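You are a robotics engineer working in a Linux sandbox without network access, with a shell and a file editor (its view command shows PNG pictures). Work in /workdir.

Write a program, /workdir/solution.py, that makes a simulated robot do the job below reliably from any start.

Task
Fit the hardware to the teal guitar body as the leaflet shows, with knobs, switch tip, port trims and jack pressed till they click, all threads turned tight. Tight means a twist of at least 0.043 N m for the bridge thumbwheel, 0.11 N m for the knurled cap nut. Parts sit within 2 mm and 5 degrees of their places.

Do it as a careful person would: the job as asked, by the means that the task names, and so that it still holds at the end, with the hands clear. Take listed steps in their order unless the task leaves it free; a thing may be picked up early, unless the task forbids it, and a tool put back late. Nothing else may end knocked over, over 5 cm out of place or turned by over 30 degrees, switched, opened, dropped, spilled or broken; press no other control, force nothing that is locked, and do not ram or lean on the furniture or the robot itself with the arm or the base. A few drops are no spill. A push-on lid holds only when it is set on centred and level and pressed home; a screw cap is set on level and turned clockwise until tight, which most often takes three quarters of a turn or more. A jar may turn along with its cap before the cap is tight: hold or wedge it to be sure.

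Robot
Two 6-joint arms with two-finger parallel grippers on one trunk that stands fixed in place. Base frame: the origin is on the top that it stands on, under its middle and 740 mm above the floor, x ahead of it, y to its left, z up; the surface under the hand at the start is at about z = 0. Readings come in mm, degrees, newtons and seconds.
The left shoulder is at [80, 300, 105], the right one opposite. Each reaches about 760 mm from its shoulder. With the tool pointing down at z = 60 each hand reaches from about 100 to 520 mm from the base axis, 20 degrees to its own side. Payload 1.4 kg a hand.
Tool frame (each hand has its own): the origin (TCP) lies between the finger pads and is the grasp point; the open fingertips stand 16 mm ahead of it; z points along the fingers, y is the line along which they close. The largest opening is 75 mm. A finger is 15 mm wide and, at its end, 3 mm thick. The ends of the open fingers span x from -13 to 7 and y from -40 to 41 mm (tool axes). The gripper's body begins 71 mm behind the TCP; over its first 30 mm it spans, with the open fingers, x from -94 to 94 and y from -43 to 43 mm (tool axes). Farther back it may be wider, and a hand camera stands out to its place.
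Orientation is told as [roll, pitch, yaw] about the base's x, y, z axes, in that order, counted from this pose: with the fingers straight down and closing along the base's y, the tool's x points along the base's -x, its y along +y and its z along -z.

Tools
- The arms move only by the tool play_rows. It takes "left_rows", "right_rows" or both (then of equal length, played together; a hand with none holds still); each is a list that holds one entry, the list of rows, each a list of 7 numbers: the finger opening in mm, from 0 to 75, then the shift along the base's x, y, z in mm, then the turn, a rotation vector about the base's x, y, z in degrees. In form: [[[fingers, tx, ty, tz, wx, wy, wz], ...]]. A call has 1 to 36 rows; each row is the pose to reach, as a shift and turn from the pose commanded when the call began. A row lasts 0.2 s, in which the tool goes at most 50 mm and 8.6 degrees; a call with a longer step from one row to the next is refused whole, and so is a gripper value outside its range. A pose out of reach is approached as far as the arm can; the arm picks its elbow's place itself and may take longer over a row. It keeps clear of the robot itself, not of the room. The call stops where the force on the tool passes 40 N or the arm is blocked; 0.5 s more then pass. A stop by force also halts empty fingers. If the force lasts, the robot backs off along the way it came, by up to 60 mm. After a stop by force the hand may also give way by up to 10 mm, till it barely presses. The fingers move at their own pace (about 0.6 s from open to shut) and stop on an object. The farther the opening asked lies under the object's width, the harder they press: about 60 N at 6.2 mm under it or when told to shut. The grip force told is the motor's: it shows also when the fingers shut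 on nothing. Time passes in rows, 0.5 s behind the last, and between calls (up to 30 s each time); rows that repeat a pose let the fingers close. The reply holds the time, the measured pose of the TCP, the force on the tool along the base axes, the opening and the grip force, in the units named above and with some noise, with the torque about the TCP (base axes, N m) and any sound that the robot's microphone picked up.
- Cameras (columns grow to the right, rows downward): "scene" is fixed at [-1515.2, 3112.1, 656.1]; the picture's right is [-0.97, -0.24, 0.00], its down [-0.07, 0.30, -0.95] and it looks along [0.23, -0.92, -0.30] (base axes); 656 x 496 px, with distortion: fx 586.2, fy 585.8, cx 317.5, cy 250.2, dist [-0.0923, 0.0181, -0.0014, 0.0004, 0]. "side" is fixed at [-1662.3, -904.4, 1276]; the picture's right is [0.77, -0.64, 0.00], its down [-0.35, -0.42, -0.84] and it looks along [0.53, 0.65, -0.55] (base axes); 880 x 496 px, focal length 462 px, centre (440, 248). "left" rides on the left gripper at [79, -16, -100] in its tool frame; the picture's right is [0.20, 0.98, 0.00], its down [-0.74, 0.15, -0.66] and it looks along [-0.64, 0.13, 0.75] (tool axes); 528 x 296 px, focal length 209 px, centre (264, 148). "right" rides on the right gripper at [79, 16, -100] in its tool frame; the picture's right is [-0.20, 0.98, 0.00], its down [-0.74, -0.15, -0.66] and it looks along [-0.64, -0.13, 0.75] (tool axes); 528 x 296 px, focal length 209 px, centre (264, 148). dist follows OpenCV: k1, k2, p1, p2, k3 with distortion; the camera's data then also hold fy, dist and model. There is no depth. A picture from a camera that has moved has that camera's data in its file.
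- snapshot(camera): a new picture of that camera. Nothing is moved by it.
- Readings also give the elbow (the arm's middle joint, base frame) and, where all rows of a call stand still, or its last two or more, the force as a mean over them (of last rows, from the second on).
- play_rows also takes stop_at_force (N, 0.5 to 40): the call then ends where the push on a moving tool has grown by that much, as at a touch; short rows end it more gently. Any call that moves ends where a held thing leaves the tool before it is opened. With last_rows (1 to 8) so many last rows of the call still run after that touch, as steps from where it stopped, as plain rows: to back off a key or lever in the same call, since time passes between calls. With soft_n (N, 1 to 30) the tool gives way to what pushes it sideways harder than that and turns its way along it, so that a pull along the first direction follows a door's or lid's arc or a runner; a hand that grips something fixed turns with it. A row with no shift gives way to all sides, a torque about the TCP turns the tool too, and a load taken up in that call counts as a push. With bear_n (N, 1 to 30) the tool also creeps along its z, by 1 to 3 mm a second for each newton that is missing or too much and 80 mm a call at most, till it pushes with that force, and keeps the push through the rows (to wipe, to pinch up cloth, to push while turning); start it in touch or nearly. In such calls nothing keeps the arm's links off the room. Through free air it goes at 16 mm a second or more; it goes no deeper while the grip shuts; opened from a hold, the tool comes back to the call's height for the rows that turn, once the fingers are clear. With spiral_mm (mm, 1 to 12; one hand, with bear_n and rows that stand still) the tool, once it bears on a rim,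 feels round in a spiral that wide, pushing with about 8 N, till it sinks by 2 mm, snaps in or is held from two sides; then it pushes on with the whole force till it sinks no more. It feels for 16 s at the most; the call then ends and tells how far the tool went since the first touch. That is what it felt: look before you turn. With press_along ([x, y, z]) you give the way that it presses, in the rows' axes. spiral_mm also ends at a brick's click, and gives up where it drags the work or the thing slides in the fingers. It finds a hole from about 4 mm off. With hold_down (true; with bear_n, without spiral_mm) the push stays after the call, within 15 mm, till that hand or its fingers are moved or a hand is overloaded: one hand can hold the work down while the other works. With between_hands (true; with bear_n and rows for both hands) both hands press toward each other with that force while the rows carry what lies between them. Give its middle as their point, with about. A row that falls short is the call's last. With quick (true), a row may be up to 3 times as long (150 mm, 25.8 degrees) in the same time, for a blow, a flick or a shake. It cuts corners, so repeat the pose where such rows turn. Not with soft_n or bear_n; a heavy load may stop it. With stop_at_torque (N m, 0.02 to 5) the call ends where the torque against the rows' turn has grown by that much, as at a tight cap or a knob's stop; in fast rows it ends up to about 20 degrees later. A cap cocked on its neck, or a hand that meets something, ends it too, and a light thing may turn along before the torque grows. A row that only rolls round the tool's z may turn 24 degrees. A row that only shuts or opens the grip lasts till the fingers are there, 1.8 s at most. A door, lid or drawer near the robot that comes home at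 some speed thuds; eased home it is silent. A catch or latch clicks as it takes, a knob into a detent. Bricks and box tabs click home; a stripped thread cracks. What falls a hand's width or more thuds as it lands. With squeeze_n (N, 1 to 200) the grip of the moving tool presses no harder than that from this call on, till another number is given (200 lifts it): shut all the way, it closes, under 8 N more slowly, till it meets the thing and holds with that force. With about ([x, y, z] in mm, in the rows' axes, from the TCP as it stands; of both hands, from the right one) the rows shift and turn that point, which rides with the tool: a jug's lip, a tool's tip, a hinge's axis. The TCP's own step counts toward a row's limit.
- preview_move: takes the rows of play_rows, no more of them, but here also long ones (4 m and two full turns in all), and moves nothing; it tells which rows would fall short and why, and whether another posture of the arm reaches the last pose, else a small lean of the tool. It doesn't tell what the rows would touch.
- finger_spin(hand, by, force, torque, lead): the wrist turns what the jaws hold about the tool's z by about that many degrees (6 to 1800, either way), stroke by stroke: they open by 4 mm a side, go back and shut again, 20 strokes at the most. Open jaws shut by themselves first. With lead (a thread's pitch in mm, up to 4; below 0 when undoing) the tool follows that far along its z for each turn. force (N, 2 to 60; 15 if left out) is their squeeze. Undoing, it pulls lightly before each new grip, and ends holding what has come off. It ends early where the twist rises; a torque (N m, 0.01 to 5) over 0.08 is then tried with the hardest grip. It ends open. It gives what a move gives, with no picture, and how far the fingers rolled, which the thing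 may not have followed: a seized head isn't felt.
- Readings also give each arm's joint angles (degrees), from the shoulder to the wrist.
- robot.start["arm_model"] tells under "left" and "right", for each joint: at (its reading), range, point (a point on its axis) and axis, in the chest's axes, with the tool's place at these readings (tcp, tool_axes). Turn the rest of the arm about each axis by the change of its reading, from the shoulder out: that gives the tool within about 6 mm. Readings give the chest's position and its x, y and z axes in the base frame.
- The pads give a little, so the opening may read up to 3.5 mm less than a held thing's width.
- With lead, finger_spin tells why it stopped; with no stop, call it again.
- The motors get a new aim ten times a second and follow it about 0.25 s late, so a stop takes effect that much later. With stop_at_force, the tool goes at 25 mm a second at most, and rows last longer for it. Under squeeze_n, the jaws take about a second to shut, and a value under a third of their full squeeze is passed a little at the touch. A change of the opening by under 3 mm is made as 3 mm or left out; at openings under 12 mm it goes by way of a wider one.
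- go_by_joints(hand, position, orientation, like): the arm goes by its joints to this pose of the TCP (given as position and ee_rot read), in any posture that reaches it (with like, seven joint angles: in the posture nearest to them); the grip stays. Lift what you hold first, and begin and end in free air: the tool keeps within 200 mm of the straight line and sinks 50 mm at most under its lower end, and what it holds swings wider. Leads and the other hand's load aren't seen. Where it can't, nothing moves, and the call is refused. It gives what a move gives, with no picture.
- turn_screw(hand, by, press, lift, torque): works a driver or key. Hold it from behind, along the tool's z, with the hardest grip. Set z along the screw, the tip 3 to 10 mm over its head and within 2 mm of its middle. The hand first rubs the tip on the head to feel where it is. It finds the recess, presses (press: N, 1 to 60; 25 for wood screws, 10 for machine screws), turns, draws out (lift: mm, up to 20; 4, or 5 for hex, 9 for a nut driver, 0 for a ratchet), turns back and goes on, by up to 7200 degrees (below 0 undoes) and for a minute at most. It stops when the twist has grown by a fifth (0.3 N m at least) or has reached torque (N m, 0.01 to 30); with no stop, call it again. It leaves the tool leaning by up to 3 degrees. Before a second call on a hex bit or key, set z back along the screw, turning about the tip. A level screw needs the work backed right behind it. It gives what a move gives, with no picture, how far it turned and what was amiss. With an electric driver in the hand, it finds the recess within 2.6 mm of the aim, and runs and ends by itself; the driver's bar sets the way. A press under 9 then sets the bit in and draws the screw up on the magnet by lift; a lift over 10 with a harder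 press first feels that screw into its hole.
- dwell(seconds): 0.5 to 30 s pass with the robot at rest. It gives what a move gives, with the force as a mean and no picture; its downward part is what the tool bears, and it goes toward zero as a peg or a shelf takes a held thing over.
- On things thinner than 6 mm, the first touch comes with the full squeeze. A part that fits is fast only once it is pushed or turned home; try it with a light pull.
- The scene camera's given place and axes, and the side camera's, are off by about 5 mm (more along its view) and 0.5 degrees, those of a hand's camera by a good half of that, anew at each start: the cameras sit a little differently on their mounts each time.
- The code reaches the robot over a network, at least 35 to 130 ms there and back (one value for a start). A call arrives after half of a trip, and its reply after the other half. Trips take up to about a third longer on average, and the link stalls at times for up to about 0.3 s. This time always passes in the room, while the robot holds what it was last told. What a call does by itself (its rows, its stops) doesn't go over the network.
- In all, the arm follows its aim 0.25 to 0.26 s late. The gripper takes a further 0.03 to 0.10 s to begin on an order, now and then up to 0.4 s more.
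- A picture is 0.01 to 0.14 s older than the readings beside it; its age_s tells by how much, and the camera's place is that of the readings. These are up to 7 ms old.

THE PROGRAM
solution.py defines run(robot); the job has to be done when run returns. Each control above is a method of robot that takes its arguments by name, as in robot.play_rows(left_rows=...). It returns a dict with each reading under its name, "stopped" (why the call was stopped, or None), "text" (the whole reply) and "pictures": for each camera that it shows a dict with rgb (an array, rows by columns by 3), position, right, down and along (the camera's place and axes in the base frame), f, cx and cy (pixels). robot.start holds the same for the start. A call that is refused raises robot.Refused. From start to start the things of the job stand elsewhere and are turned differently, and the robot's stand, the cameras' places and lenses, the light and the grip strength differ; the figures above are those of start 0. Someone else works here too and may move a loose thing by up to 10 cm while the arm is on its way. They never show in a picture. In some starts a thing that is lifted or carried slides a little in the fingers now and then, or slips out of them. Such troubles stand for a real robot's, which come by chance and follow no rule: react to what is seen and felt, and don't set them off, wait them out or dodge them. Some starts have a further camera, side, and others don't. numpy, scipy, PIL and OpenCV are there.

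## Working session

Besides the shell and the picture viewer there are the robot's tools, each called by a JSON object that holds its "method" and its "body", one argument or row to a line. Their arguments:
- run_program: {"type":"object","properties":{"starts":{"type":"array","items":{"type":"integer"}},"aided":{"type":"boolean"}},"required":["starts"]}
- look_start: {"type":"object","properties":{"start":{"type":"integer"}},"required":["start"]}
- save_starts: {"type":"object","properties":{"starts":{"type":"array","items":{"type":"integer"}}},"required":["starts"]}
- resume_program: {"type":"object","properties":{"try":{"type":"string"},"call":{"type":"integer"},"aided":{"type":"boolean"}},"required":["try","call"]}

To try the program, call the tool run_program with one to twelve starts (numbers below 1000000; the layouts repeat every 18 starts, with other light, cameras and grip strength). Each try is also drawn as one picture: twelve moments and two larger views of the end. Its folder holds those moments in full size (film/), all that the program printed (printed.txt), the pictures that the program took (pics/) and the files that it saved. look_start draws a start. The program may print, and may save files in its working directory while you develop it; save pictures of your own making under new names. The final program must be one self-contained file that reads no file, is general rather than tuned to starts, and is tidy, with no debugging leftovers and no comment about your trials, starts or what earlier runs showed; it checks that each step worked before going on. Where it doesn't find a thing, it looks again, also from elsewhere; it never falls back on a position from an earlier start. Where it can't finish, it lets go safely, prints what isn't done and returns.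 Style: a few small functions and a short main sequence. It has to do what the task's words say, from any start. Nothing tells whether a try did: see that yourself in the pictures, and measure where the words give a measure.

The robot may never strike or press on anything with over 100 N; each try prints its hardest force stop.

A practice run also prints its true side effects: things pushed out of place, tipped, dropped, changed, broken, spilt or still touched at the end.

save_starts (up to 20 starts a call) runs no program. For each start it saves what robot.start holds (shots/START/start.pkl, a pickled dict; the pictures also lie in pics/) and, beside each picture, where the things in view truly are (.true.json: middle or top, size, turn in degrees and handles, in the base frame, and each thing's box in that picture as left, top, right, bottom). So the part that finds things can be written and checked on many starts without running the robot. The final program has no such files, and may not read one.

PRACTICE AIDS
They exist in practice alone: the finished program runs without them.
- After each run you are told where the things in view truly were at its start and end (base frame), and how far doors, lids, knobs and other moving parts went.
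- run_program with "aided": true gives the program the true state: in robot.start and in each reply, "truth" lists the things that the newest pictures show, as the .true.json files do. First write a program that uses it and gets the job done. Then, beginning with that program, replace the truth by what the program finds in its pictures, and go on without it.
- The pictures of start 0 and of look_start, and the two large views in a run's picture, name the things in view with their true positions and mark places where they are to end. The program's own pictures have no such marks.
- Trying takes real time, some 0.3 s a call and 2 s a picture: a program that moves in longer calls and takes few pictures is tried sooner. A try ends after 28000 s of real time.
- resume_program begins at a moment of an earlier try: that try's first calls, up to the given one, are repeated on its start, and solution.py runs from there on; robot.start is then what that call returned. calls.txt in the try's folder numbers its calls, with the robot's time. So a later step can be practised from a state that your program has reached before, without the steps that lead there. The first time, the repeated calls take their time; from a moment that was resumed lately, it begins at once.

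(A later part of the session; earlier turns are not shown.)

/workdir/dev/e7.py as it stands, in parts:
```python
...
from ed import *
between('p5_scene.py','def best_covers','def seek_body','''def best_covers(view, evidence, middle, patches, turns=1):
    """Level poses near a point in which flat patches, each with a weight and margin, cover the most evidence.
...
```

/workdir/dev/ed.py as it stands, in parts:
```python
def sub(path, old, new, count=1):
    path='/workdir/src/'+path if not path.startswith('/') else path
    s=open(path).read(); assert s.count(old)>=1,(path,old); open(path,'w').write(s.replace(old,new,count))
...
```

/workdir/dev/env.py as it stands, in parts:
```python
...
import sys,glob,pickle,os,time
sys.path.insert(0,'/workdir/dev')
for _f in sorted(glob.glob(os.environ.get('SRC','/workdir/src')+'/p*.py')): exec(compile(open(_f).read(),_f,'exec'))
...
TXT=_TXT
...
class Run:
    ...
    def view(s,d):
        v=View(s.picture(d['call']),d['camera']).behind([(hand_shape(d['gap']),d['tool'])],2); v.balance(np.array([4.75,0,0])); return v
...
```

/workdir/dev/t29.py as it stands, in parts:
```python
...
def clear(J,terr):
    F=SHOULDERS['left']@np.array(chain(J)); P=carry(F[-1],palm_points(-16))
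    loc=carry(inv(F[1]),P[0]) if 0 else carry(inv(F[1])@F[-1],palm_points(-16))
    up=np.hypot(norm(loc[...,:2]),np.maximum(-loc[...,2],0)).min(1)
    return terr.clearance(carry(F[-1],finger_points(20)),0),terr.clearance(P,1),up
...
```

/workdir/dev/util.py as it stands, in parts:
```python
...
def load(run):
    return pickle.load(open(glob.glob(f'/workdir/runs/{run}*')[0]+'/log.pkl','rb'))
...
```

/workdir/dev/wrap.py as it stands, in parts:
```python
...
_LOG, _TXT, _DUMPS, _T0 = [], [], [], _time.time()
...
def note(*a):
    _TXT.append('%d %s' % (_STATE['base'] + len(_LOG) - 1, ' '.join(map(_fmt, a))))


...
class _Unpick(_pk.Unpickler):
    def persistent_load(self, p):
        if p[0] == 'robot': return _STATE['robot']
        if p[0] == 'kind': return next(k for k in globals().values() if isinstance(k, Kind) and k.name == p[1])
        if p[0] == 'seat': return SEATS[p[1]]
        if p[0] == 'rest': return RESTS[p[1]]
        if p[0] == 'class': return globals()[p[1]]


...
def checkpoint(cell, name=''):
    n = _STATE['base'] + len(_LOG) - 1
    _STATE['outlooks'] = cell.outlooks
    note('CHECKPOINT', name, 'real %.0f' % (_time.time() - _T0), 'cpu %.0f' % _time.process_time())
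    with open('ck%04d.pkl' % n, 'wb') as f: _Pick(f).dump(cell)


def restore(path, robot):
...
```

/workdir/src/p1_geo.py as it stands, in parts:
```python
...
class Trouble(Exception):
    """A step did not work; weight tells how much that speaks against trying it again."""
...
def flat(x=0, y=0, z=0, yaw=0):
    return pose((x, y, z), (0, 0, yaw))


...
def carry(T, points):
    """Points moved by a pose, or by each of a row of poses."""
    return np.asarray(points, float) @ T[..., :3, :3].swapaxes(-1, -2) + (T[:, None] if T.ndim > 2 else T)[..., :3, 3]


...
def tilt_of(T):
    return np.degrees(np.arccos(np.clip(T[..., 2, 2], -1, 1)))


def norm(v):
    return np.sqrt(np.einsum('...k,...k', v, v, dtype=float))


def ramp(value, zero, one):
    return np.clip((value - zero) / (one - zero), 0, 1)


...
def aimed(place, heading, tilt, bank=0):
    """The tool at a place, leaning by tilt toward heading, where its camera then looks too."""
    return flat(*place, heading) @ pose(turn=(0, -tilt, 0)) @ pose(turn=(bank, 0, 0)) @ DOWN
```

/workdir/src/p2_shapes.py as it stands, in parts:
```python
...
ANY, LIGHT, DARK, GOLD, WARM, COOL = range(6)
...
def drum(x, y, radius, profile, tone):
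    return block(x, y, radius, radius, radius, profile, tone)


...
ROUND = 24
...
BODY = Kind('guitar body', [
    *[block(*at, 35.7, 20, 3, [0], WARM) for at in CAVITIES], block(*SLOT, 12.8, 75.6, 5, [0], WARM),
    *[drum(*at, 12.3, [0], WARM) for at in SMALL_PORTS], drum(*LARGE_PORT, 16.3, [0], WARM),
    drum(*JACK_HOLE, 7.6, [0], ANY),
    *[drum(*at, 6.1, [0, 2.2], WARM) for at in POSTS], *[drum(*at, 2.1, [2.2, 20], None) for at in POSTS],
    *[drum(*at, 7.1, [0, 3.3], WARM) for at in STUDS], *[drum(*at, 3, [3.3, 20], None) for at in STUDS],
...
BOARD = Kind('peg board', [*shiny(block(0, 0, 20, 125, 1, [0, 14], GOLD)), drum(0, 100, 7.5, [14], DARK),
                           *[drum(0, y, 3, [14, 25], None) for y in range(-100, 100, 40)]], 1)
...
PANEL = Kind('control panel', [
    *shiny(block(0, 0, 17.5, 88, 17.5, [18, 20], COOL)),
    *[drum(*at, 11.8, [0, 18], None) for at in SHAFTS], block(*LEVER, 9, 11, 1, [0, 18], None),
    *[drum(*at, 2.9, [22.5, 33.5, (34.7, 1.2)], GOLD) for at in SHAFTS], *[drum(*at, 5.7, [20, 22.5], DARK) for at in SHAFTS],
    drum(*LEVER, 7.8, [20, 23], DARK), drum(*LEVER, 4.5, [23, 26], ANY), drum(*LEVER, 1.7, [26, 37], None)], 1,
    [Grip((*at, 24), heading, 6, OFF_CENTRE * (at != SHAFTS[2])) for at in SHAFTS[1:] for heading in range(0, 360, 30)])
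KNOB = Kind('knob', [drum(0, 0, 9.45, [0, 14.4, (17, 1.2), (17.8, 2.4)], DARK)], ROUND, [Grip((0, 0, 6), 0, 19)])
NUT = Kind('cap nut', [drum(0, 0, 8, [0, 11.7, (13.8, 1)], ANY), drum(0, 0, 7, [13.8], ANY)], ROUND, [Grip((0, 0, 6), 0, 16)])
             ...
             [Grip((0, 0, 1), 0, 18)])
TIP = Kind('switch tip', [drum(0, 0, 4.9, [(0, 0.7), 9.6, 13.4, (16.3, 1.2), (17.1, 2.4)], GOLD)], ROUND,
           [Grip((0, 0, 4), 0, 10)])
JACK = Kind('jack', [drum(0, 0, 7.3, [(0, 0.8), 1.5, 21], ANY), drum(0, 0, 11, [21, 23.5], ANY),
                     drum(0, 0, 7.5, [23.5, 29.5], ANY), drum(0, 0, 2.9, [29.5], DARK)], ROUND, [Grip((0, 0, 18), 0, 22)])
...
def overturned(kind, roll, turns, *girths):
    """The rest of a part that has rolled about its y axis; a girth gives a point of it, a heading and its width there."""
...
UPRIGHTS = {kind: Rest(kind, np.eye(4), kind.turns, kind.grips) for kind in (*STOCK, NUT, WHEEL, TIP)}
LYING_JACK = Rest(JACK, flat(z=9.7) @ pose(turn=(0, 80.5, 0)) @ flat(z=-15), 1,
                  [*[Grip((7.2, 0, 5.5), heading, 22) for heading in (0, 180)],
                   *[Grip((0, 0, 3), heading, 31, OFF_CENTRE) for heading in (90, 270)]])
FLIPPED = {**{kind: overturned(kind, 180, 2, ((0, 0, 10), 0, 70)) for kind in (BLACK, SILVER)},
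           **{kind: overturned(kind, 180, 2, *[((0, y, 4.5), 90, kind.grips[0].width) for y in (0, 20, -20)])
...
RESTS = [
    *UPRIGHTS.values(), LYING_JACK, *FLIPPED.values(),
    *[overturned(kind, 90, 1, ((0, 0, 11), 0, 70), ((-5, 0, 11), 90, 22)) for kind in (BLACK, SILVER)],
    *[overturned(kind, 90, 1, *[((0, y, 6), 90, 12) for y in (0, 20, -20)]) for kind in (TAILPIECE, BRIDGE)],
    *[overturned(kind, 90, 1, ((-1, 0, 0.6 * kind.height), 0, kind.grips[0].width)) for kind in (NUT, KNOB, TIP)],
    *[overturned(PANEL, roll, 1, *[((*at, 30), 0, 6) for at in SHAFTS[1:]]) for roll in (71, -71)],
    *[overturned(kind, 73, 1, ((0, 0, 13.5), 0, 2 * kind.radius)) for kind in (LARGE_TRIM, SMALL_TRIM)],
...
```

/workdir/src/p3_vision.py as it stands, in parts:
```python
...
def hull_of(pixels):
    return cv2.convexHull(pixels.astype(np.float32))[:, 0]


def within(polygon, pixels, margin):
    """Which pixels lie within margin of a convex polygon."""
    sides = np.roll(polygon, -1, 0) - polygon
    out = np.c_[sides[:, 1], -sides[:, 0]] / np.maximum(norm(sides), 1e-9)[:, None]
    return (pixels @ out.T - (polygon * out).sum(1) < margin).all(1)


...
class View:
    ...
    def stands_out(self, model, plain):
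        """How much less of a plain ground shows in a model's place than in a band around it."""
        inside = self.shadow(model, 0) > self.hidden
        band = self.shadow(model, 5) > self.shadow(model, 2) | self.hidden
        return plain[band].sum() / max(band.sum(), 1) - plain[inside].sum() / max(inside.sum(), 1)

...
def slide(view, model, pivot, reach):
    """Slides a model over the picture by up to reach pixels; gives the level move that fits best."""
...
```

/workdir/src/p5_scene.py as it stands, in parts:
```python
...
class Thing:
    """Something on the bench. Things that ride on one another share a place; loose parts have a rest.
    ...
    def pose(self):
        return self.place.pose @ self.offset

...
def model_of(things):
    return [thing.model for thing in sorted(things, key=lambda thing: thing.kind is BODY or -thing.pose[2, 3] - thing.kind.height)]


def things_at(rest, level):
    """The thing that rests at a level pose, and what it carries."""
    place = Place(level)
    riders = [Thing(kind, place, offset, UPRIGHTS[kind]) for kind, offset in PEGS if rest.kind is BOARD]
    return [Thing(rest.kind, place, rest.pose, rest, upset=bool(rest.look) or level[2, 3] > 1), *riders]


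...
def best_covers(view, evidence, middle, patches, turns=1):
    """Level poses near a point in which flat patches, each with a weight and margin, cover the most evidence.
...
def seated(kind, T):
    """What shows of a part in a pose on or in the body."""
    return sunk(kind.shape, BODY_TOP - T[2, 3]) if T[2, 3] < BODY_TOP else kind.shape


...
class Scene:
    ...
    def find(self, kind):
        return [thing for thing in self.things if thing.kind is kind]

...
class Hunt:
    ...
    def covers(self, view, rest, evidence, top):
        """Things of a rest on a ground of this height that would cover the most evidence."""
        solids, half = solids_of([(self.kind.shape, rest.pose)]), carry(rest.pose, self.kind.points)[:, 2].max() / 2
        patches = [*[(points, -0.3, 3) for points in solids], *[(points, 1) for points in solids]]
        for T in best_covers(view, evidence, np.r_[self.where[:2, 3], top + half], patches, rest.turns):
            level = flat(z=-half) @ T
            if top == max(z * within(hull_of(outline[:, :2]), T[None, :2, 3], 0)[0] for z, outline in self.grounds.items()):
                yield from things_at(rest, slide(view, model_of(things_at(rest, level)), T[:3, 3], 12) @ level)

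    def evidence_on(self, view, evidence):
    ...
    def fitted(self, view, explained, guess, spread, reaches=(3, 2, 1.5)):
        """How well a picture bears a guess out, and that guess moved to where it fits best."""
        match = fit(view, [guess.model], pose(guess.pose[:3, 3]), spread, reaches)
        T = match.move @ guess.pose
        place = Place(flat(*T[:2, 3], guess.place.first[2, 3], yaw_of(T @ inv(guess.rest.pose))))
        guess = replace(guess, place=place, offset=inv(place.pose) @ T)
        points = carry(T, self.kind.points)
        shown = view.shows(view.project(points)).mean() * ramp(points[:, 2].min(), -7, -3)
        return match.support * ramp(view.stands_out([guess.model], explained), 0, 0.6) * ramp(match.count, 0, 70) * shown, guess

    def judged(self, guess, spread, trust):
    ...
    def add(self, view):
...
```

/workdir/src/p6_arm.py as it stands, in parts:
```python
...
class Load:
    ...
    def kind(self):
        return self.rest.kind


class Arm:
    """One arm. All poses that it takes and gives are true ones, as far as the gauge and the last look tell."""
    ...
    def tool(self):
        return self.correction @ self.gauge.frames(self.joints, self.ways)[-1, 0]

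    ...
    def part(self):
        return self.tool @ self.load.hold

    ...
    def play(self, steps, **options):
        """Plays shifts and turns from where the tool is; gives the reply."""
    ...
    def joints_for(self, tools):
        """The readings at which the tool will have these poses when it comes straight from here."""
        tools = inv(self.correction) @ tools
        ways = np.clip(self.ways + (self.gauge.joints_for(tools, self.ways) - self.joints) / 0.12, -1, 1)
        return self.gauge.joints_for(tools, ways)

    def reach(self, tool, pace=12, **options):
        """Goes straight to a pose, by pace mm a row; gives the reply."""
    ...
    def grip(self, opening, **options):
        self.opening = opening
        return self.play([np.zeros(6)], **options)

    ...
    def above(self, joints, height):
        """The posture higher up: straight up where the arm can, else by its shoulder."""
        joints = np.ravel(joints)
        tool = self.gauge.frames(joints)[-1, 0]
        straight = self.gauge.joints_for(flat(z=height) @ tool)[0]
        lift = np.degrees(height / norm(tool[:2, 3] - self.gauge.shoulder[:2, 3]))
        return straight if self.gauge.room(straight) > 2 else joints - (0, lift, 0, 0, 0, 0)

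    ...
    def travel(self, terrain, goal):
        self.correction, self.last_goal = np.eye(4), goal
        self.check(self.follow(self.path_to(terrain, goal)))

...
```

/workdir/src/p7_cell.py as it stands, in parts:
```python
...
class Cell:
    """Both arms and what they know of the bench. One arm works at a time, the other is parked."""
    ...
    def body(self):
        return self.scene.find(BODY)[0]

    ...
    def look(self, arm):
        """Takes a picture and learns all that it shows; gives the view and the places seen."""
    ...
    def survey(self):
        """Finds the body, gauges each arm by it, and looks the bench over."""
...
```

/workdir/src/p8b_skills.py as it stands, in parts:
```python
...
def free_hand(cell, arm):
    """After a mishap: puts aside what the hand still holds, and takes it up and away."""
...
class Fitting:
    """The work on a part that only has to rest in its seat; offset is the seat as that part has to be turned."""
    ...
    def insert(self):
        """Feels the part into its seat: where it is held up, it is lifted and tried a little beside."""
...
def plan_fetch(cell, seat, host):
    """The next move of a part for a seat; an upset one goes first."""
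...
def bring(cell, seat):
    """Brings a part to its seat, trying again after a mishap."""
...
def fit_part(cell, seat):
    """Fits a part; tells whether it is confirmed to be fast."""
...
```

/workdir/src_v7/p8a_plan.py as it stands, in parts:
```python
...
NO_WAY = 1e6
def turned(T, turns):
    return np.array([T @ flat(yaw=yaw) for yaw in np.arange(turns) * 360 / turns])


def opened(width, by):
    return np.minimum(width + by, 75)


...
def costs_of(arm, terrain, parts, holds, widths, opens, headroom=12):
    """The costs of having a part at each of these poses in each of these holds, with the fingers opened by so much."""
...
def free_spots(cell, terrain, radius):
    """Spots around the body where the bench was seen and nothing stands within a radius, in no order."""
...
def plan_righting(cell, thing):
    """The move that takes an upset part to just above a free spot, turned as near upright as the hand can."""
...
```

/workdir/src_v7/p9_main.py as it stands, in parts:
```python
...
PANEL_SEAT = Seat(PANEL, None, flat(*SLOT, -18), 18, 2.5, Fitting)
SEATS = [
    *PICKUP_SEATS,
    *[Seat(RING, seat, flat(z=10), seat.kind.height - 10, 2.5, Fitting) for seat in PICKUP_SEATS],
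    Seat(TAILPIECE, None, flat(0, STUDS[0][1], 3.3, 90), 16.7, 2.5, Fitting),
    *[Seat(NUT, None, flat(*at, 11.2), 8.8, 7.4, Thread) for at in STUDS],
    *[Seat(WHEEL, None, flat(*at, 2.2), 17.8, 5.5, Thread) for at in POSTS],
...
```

View /workdir/tmp/v.png

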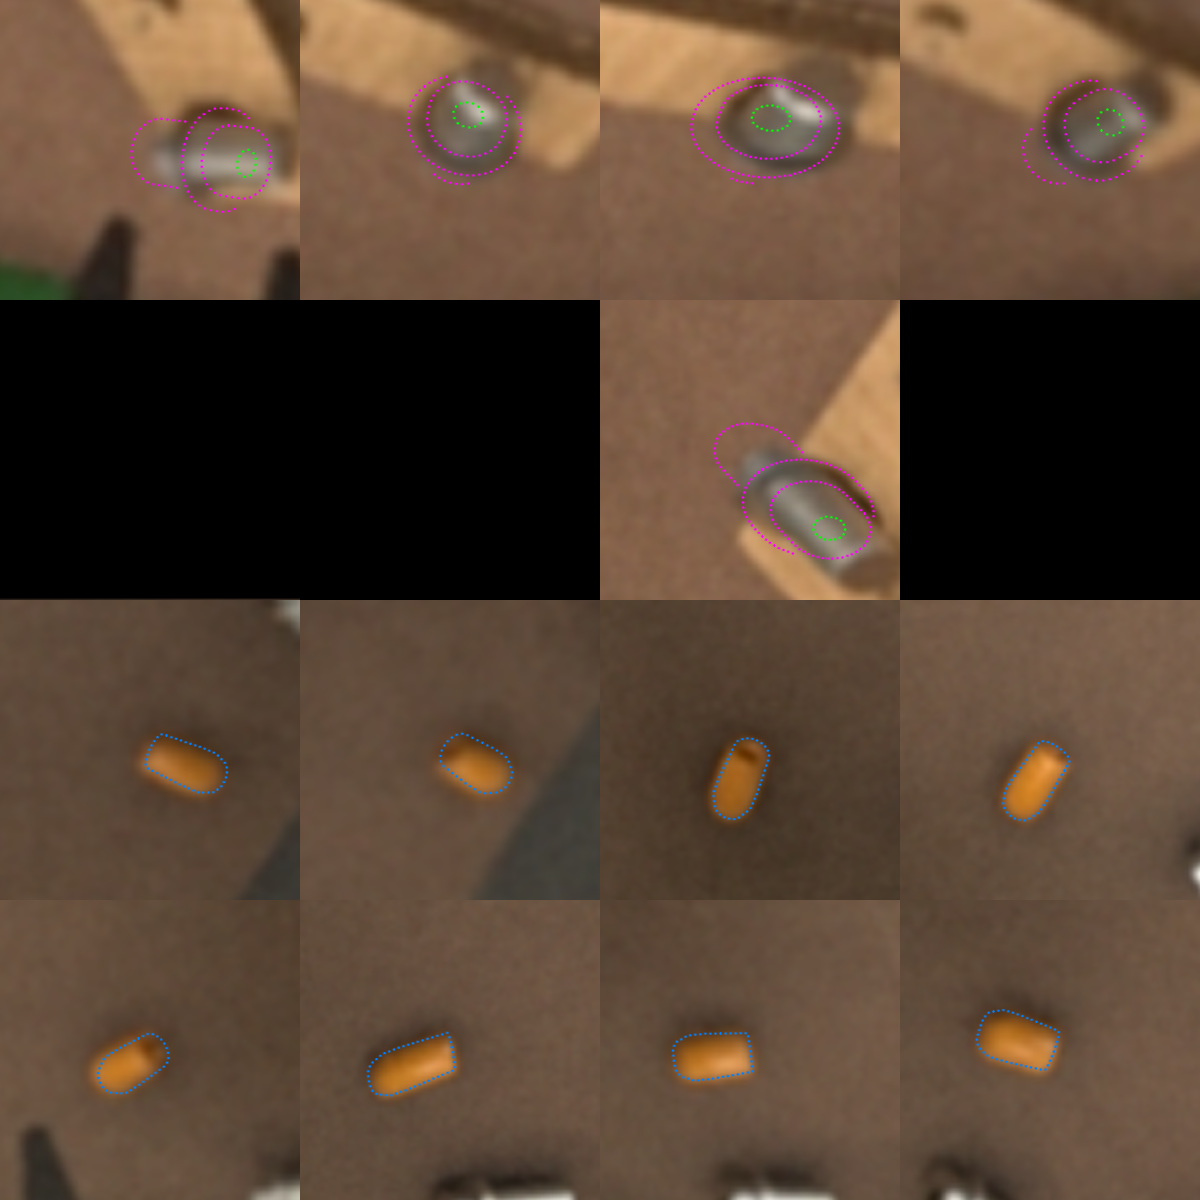

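```bash
cd /workdir; cat > dev/e8.py <<'E'
import sys; sys.path.insert(0,'/workdir/dev')
from ed import *
sub('p5_scene.py','''        for T in best_covers(view, evidence, np.r_[self.where[:2, 3], top + half], patches, rest.turns):
            level = flat(z=-half) @ T
            if top == max(z * within(hull_of(outline[:, :2]), T[None, :2, 3], 0)[0] for z, outline in self.grounds.items()):
                yield from things_at(rest, slide(view, model_of(things_at(rest, level)), T[:3, 3], 12) @ level)
''','''        for T in best_covers(view, evidence, np.r_[self.where[:2, 3], top + half], patches, rest.turns):
            if top == max(z * within(hull_of(outline[:, :2]), T[None, :2, 3], 0)[0] for z, outline in self.grounds.items()):
                for level in [flat(z=-half) @ T @ flat(yaw=yaw) for yaw in (0, 180)[:1 + (rest.turns == 1)]]:
                    yield from things_at(rest, slide(view, model_of(things_at(rest, level)), T[:3, 3], 12) @ level)
''')
sub('p5_scene.py','''        return match.support * ramp(view.stands_out([guess.model], explained), 0, 0.6) * ramp(match.count, 0, 70) * shown, guess
''','''        ample = ramp(match.count, 0, min(70, 8 * self.kind.radius))
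        return match.support * ramp(view.stands_out([guess.model], explained), 0, 0.6) * ample * shown, guess
''')
E
python3 dev/e8.py; export OMP_NUM_THREADS=1 OPENBLAS_NUM_THREADS=1; (SRC=/workdir/src_v7 python3 dev/t72.py 027,028 > tmp/h_old.txt 2>&1 &) ; W="(417,-39,0)" python3 dev/t78.py 032_start123:1172:1189:jack | sed 's/np.float64//g' | tail -6; cat > dev/t80.py <<'E'
import sys; sys.path.insert(0,'/workdir/dev')
from env import *
R=Run('032_start125'); f=sorted(glob.glob(R.dir+'/ck*.pkl'))[0]
E
ls src_v7; sed -i "s#return RESTS\[p\[1\]\]#return RESTS[p[1]]#" dev/wrap.py
cat > dev/t80.py <<'E'
import sys; sys.path.insert(0,'/workdir/dev')
from env import *
R=Run('032_start125'); f=sorted(glob.glob(R.dir+'/ck*.pkl'))[0]
cell=restore(f,None); cell.parked=set()
for t in cell.scene.things:
    if t.rest: t.rest=UPRIGHTS[t.kind]
b=cell.body.pose; print(b[:3,3])
for rest in RESTS:
    if not rest.look or rest.kind not in (NUT,TIP,KNOB): continue
    for yaw,z in ((20,0),(110,0),(200,0),(290,0),(100,38)):
        lv=flat(*(b[:2,3]+((-30,-30) if z else (0,-300))),z,yaw)
        th=things_at(rest,lv)[0]; th.upset=True
        keep=cell.scene.things; cell.scene.things=[t for t in keep if t.kind is BODY or t.kind is not BOARD and norm(t.pose[:2,3]-lv[:2,3])>120]+[th]
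        t0=time.time(); p=plan_righting(cell,th); tool=p.target@inv(p.load.hold)
        print('%-16s %3.0f z%d'%(rest.kind.name,tilt_of(rest.pose),z),p.arm.name,'cost %.0f'%p.cost,'w',round(p.load.width),'pick lean %.0f'%(180-tilt_of(th.pose@p.stance)),'put lean %.0f bank %.0f z %.0f'%(180-tilt_of(tool),np.degrees(np.arcsin(tool[2,1])),tool[2,3]),'tilt %.0f pitch %.0f drop %.0f'%(tilt_of(p.target),np.degrees(np.arcsin(p.target[2,1])),carry(p.target,rest.kind.points)[:,2].min()),'%.1fs'%(time.time()-t0))
        cell.scene.things=keep
E
python3 dev/t80.py
```

```text
1179 m0.39 [ 445.79 -189.29   21.62] t94 r80 yaw -89 [(0.39), (0.36), (0.36), (0.35), (0.35), (0.33), (0.32), (0.28)] 1.7s
1181 m0.38 [ 446.32 -190.28   21.01] t94 r80 yaw -89 [(0.38), (0.36), (0.36), (0.36), (0.35), (0.34), (0.11), (0.11)] 1.5s
1183 m0.38 [ 446.68 -190.92   20.5 ] t94 r80 yaw -89 [(0.38), (0.36), (0.36), (0.36), (0.36), (0.33), (0.18), (0.17)] 1.4s
1185 m0.45 [ 446.45 -190.62   19.51] t92 r80 yaw -90 [(0.45), (0.39), (0.37), (0.37), (0.36), (0.35), (0.35), (0.33)] 1.7s
1187 m0.44 [ 446.67 -190.66   19.1 ] t92 r80 yaw -90 [(0.44), (0.39), (0.37), (0.36), (0.36), (0.36), (0.2), (0.07)] 1.5s
1189 m0.44 [ 446.87 -190.87   18.74] t91 r80 yaw -90 [(0.44), (0.4), (0.37), (0.37), (0.35), (0.35), (0.21), (0.2)] 1.8s
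p1_geo.py
p2_shapes.py
p3_vision.py
p4_gauge.py
p5_scene.py
p6_arm.py
p7_cell.py
p8a_plan.py
p8b_skills.py
p9_main.py
[349.25 107.75  37.82]
cap nut          180 z0 right cost 938 w 16 pick lean 35 put lean 45 bank 0 z 17 tilt 100 pitch 0 drop 0 1.3s
cap nut          180 z0 right cost 938 w 16 pick lean 35 put lean 45 bank 0 z 17 tilt 100 pitch 0 drop 0 1.2s
cap nut          180 z0 right cost 938 w 16 pick lean 35 put lean 45 bank 0 z 17 tilt 100 pitch 0 drop 0 1.3s
cap nut          180 z0 right cost 938 w 16 pick lean 35 put lean 45 bank 0 z 17 tilt 100 pitch 0 drop 0 1.2s
cap nut          180 z38 right cost 886 w 16 pick lean 54 put lean 35 bank -0 z 23 tilt 91 pitch -0 drop 4 1.1s
cap nut           90 z0 right cost 377 w 16 pick lean 20 put lean 45 bank 0 z 23 tilt 25 pitch 0 drop 5 1.0s
cap nut           90 z0 right cost 326 w 16 pick lean 28 put lean 35 bank -0 z 23 tilt 27 pitch -0 drop 3 1.1s
cap nut           90 z0 right cost 246 w 16 pick lean 43 put lean 35 bank 0 z 23 tilt 12 pitch -0 drop 3 1.0s
cap nut           90 z0 right cost 262 w 16 pick lean 39 put lean 35 bank 0 z 23 tilt 16 pitch -0 drop 3 1.1s
cap nut           90 z38 left cost 272 w 16 pick lean 39 put lean 35 bank 0 z 23 tilt 16 pitch -0 drop 3 1.0s
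knob              90 z0 right cost 351 w 19 pick lean 20 put lean 45 bank 0 z 23 tilt 25 pitch 0 drop 2 1.1s
knob              90 z0 right cost 296 w 19 pick lean 28 put lean 35 bank -0 z 23 tilt 27 pitch -0 drop 0 1.0s
knob              90 z0 right cost 217 w 19 pick lean 43 put lean 35 bank 0 z 23 tilt 12 pitch -0 drop 1 1.0s
knob              90 z0 right cost 236 w 19 pick lean 39 put lean 35 bank 0 z 23 tilt 16 pitch -0 drop 0 1.0s
knob              90 z38 left cost 242 w 19 pick lean 39 put lean 35 bank 0 z 23 tilt 16 pitch -0 drop 0 1.2s
switch tip        90 z0 right cost 371 w 10 pick lean 20 put lean 45 bank 0 z 23 tilt 25 pitch 0 drop 5 1.2s
switch tip        90 z0 right cost 331 w 10 pick lean 28 put lean 35 bank -0 z 23 tilt 27 pitch -0 drop 3 1.3s
switch tip        90 z0 right cost 239 w 10 pick lean 43 put lean 35 bank 0 z 23 tilt 12 pitch -0 drop 2 1.3s
switch tip        90 z0 right cost 258 w 10 pick lean 39 put lean 35 bank 0 z 23 tilt 16 pitch -0 drop 2 1.3s
switch tip        90 z38 left cost 282 w 10 pick lean 34 put lean 35 bank 0 z 23 tilt 21 pitch -0 drop 2 1.3s
```

```bash
cd /workdir; cat > dev/e9.py <<'E'
import sys; sys.path.insert(0,'/workdir/dev')
from ed import *
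sub('p2_shapes.py','''    *[overturned(kind, 90, 1, ((-1, 0, 0.6 * kind.height), 0, kind.grips[0].width)) for kind in (NUT, KNOB, TIP)],
''','''    *[overturned(kind, 90, 1, ((0, 0, kind.height / 2), 0, kind.grips[0].width)) for kind in (NUT, KNOB)],
''')
sub('p2_shapes.py','''    *UPRIGHTS.values(), LYING_JACK, *FLIPPED''','''    *UPRIGHTS.values(), LYING_JACK, LYING_TIP, *FLIPPED''')
sub('p2_shapes.py','''FLIPPED = {''','''LYING_TIP = replace(overturned(TIP, 90, 1, ((-2, 0, 10), 0, 10)), look=None)
FLIPPED = {''')
sub('p2_shapes.py','''(17.1, 2.4)], GOLD)], ROUND,
           [Grip''','''(17.1, 2.4)], GOLD),
                          drum(0, 0, 1.9, [0, 0.1], DARK)], ROUND, [Grip''')
E
python3 dev/e9.py; cat > dev/x8.py <<'E'
import random as _rnd
_DONE, _R = set(), _rnd.Random()
_arrive = Fitting.arrive


def _truth(tag, kind):
    for n, k, r in _LOG[::-1][:30]:
        ts = [t for t in r.get('truth') or [] if kind.name in t['name'] and 'centre' in t]
        if ts: return note('TRUTH', tag, kind.name, [(t['centre'], t.get('tilt'), t.get('yaw')) for t in ts])


def _inject(self):
    kind = self.seat.kind
    if kind in _DONE or kind is PANEL: return _arrive(self)
    _DONE.add(kind)
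    arm, cell = self.arm, self.cell
    terrain = cell.terrain(arm)
    hold, widths = arm.load.hold[None], np.array([arm.load.width])
    if kind is JACK:
        board = cell.scene.find(BOARD)[0].pose
        parts = np.concatenate([turned(board @ flat(0, y, 20), 24) @ arm.load.rest.pose for y in (100, 110)])
        costs = costs_of(arm, terrain, parts, hold, widths, [9])[:, 0]
        if costs.min() >= NO_WAY: return _arrive(self)
        tool = parts[costs.argmin()] @ inv(arm.load.hold)
    else:
        spots = free_spots(cell, terrain, 60)
        spots = spots[(spots[:, 0] > 230) & (spots[:, 0] < 420)]
        tools = np.array([aimed((*s[:2], 42), h, t) for s in spots for h in range(0, 360, 30) for t in (58, -52)])
        costs = costs_of(arm, terrain, tools, np.eye(4)[None], widths, [9])[:, 0] - 8 * tilt_of(tools @ arm.load.hold)
        if costs.min() >= NO_WAY / 2: return _arrive(self)
        tool = tools[costs.argmin()]
    cell.travel(arm, arm.above(arm.gauge.joints_for(tool), 30))
    cell.look(arm)
    arm.reach(tool)
    note('DROP', kind.name, 'way', carry(inv(cell.body.pose), arm.part[:3, 3]), arm.part[:3, 3], tilt_of(arm.part))
    arm.grip(opened(arm.load.width, 9), squeeze_n=200)
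    arm.play([(0, 0, 15, 0, 0, 0), (0, 0, 35, 0, 0, 0), (0, 0, 50, 0, 0, 0)])
    arm.grip(0)
    raise Trouble('injected slip')


Fitting.arrive = _inject
_hunt = Cell.hunt


def _hunted(self, kind, around, seats):
    _hunt(self, kind, around, seats)
    _truth('after', kind)


Cell.hunt = _hunted
_play = Arm.play


def _capped(self, *a, **k):
    if len(_LOG) > 560: raise KeyError('call cap')
    return _play(self, *a, **k)


Arm.play = _capped


def trial(robot):
    cell = Cell(robot)
    cell.survey()
    _R.seed(round(float(cell.body.pose[1, 3]), 3))
    kinds = _R.choice([(NUT, JACK), (PANEL, TIP, KNOB)])
    for kind in kinds:
        seat = [s for s in SEATS if s.kind is kind][0]
        try:
            if kind is NUT: bring(cell, seat)
            elif not fit_part(cell, seat): print('unconfirmed', seat.kind.name)
        except Trouble as t:
            print('FAILED', t)
            for arm in cell.arms: free_hand(cell, arm)
        checkpoint(cell, seat.kind.name)
E
cat build.py; python3 build.py dev dev/x8.py; python3 - <<'E'
import sys; sys.path.insert(0,'/workdir/dev')
from env import *
R=Run('032_start125'); f=sorted(glob.glob(R.dir+'/ck*.pkl'))[0]
cell=restore(f,None); cell.parked=set()
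for t in cell.scene.things:
    if t.rest: t.rest=UPRIGHTS[t.kind]
b=cell.body.pose
host=Thing(PANEL,cell.body.place,PANEL_SEAT.offset,None,seated(PANEL,b@PANEL_SEAT.offset)); cell.scene.things.append(host)
seat=[s for s in SEATS if s.kind is TIP][0]
for yaw in range(0,360,60):
    lv=flat(*(b[:2,3]+(0,-300)),0,yaw); th=things_at(LYING_TIP,lv)[0]
    keep=cell.scene.things; cell.scene.things=[t for t in keep if t.kind is BODY or t.kind not in(BOARD,TIP) and norm(t.pose[:2,3]-lv[:2,3])>120]+[th]
    TXT.clear(); plan_fetch(cell,seat,host); print(TXT[-1]); cell.scene.things=keep
E
wc -l tmp/h_old.txt
```

```text
"""build.py final | dev [extra.py] [run:call]"""
import sys,glob,os
parts=sorted(glob.glob('/workdir/src/p*.py'))
src=''.join(open(f).read() for f in parts)
if sys.argv[1]=='final':
    src=''.join(l for l in src.splitlines(True) if not l.rstrip().endswith('# dev'))
else:
    res='RESUME_FILE, RESUME_CALL = None, 0\n'
    for a in sys.argv[2:]:
        if a.endswith('.py'): src+='\n\n'+open(a).read()
        else:
            r,c=a.split(':'); f=glob.glob(f'/workdir/runs/{r}*/ck{int(c):04d}.pkl')[0]
            import base64,zlib
            res='import base64, zlib\nRESUME_FILE, RESUME_CALL = zlib.decompress(base64.b85decode(%r)), %d\n'%(base64.b85encode(zlib.compress(open(f,'rb').read(),9)),int(c))
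    src+='\n'+res+open('/workdir/dev/wrap.py').read()
compile(src,'solution.py','exec')
open('/workdir/solution.py','w').write(src); print(len(src.splitlines()),'lines',len(src),'bytes')
2682 lines 132894 bytes
-1 PLAN switch tip right 205.8 False 0.00 0.00 [340.7 -192.2 4.90] 23 90.0 90.0
-1 PLAN switch tip right 205.8 False 0.00 0.00 [345.0 -199.7 4.90] 23 90.0 90.0
-1 PLAN switch tip left 196.1 True 34.0 56.0 [353.5 -199.7 4.90] 23 90.0 0.00
-1 PLAN switch tip right 158.3 True 39.0 51.0 [357.8 -192.2 4.90] 23 90.0 0.00
-1 PLAN switch tip right 185.6 True 34.0 56.0 [353.5 -184.8 4.90] 23 90.0 0.00
-1 PLAN switch tip right 205.8 False 0.00 0.00 [345.0 -184.8 4.90] 23 90.0 90.0
28 tmp/h_old.txt
```

```bash
cd /workdir; export OMP_NUM_THREADS=1 OPENBLAS_NUM_THREADS=1; rm -rf src_t; cp -r src src_t; (SRC=/workdir/src_t python3 dev/t72.py 027,028 > tmp/h_new.txt 2>&1 &) ; sleep 1
```

```text
(no output)
```

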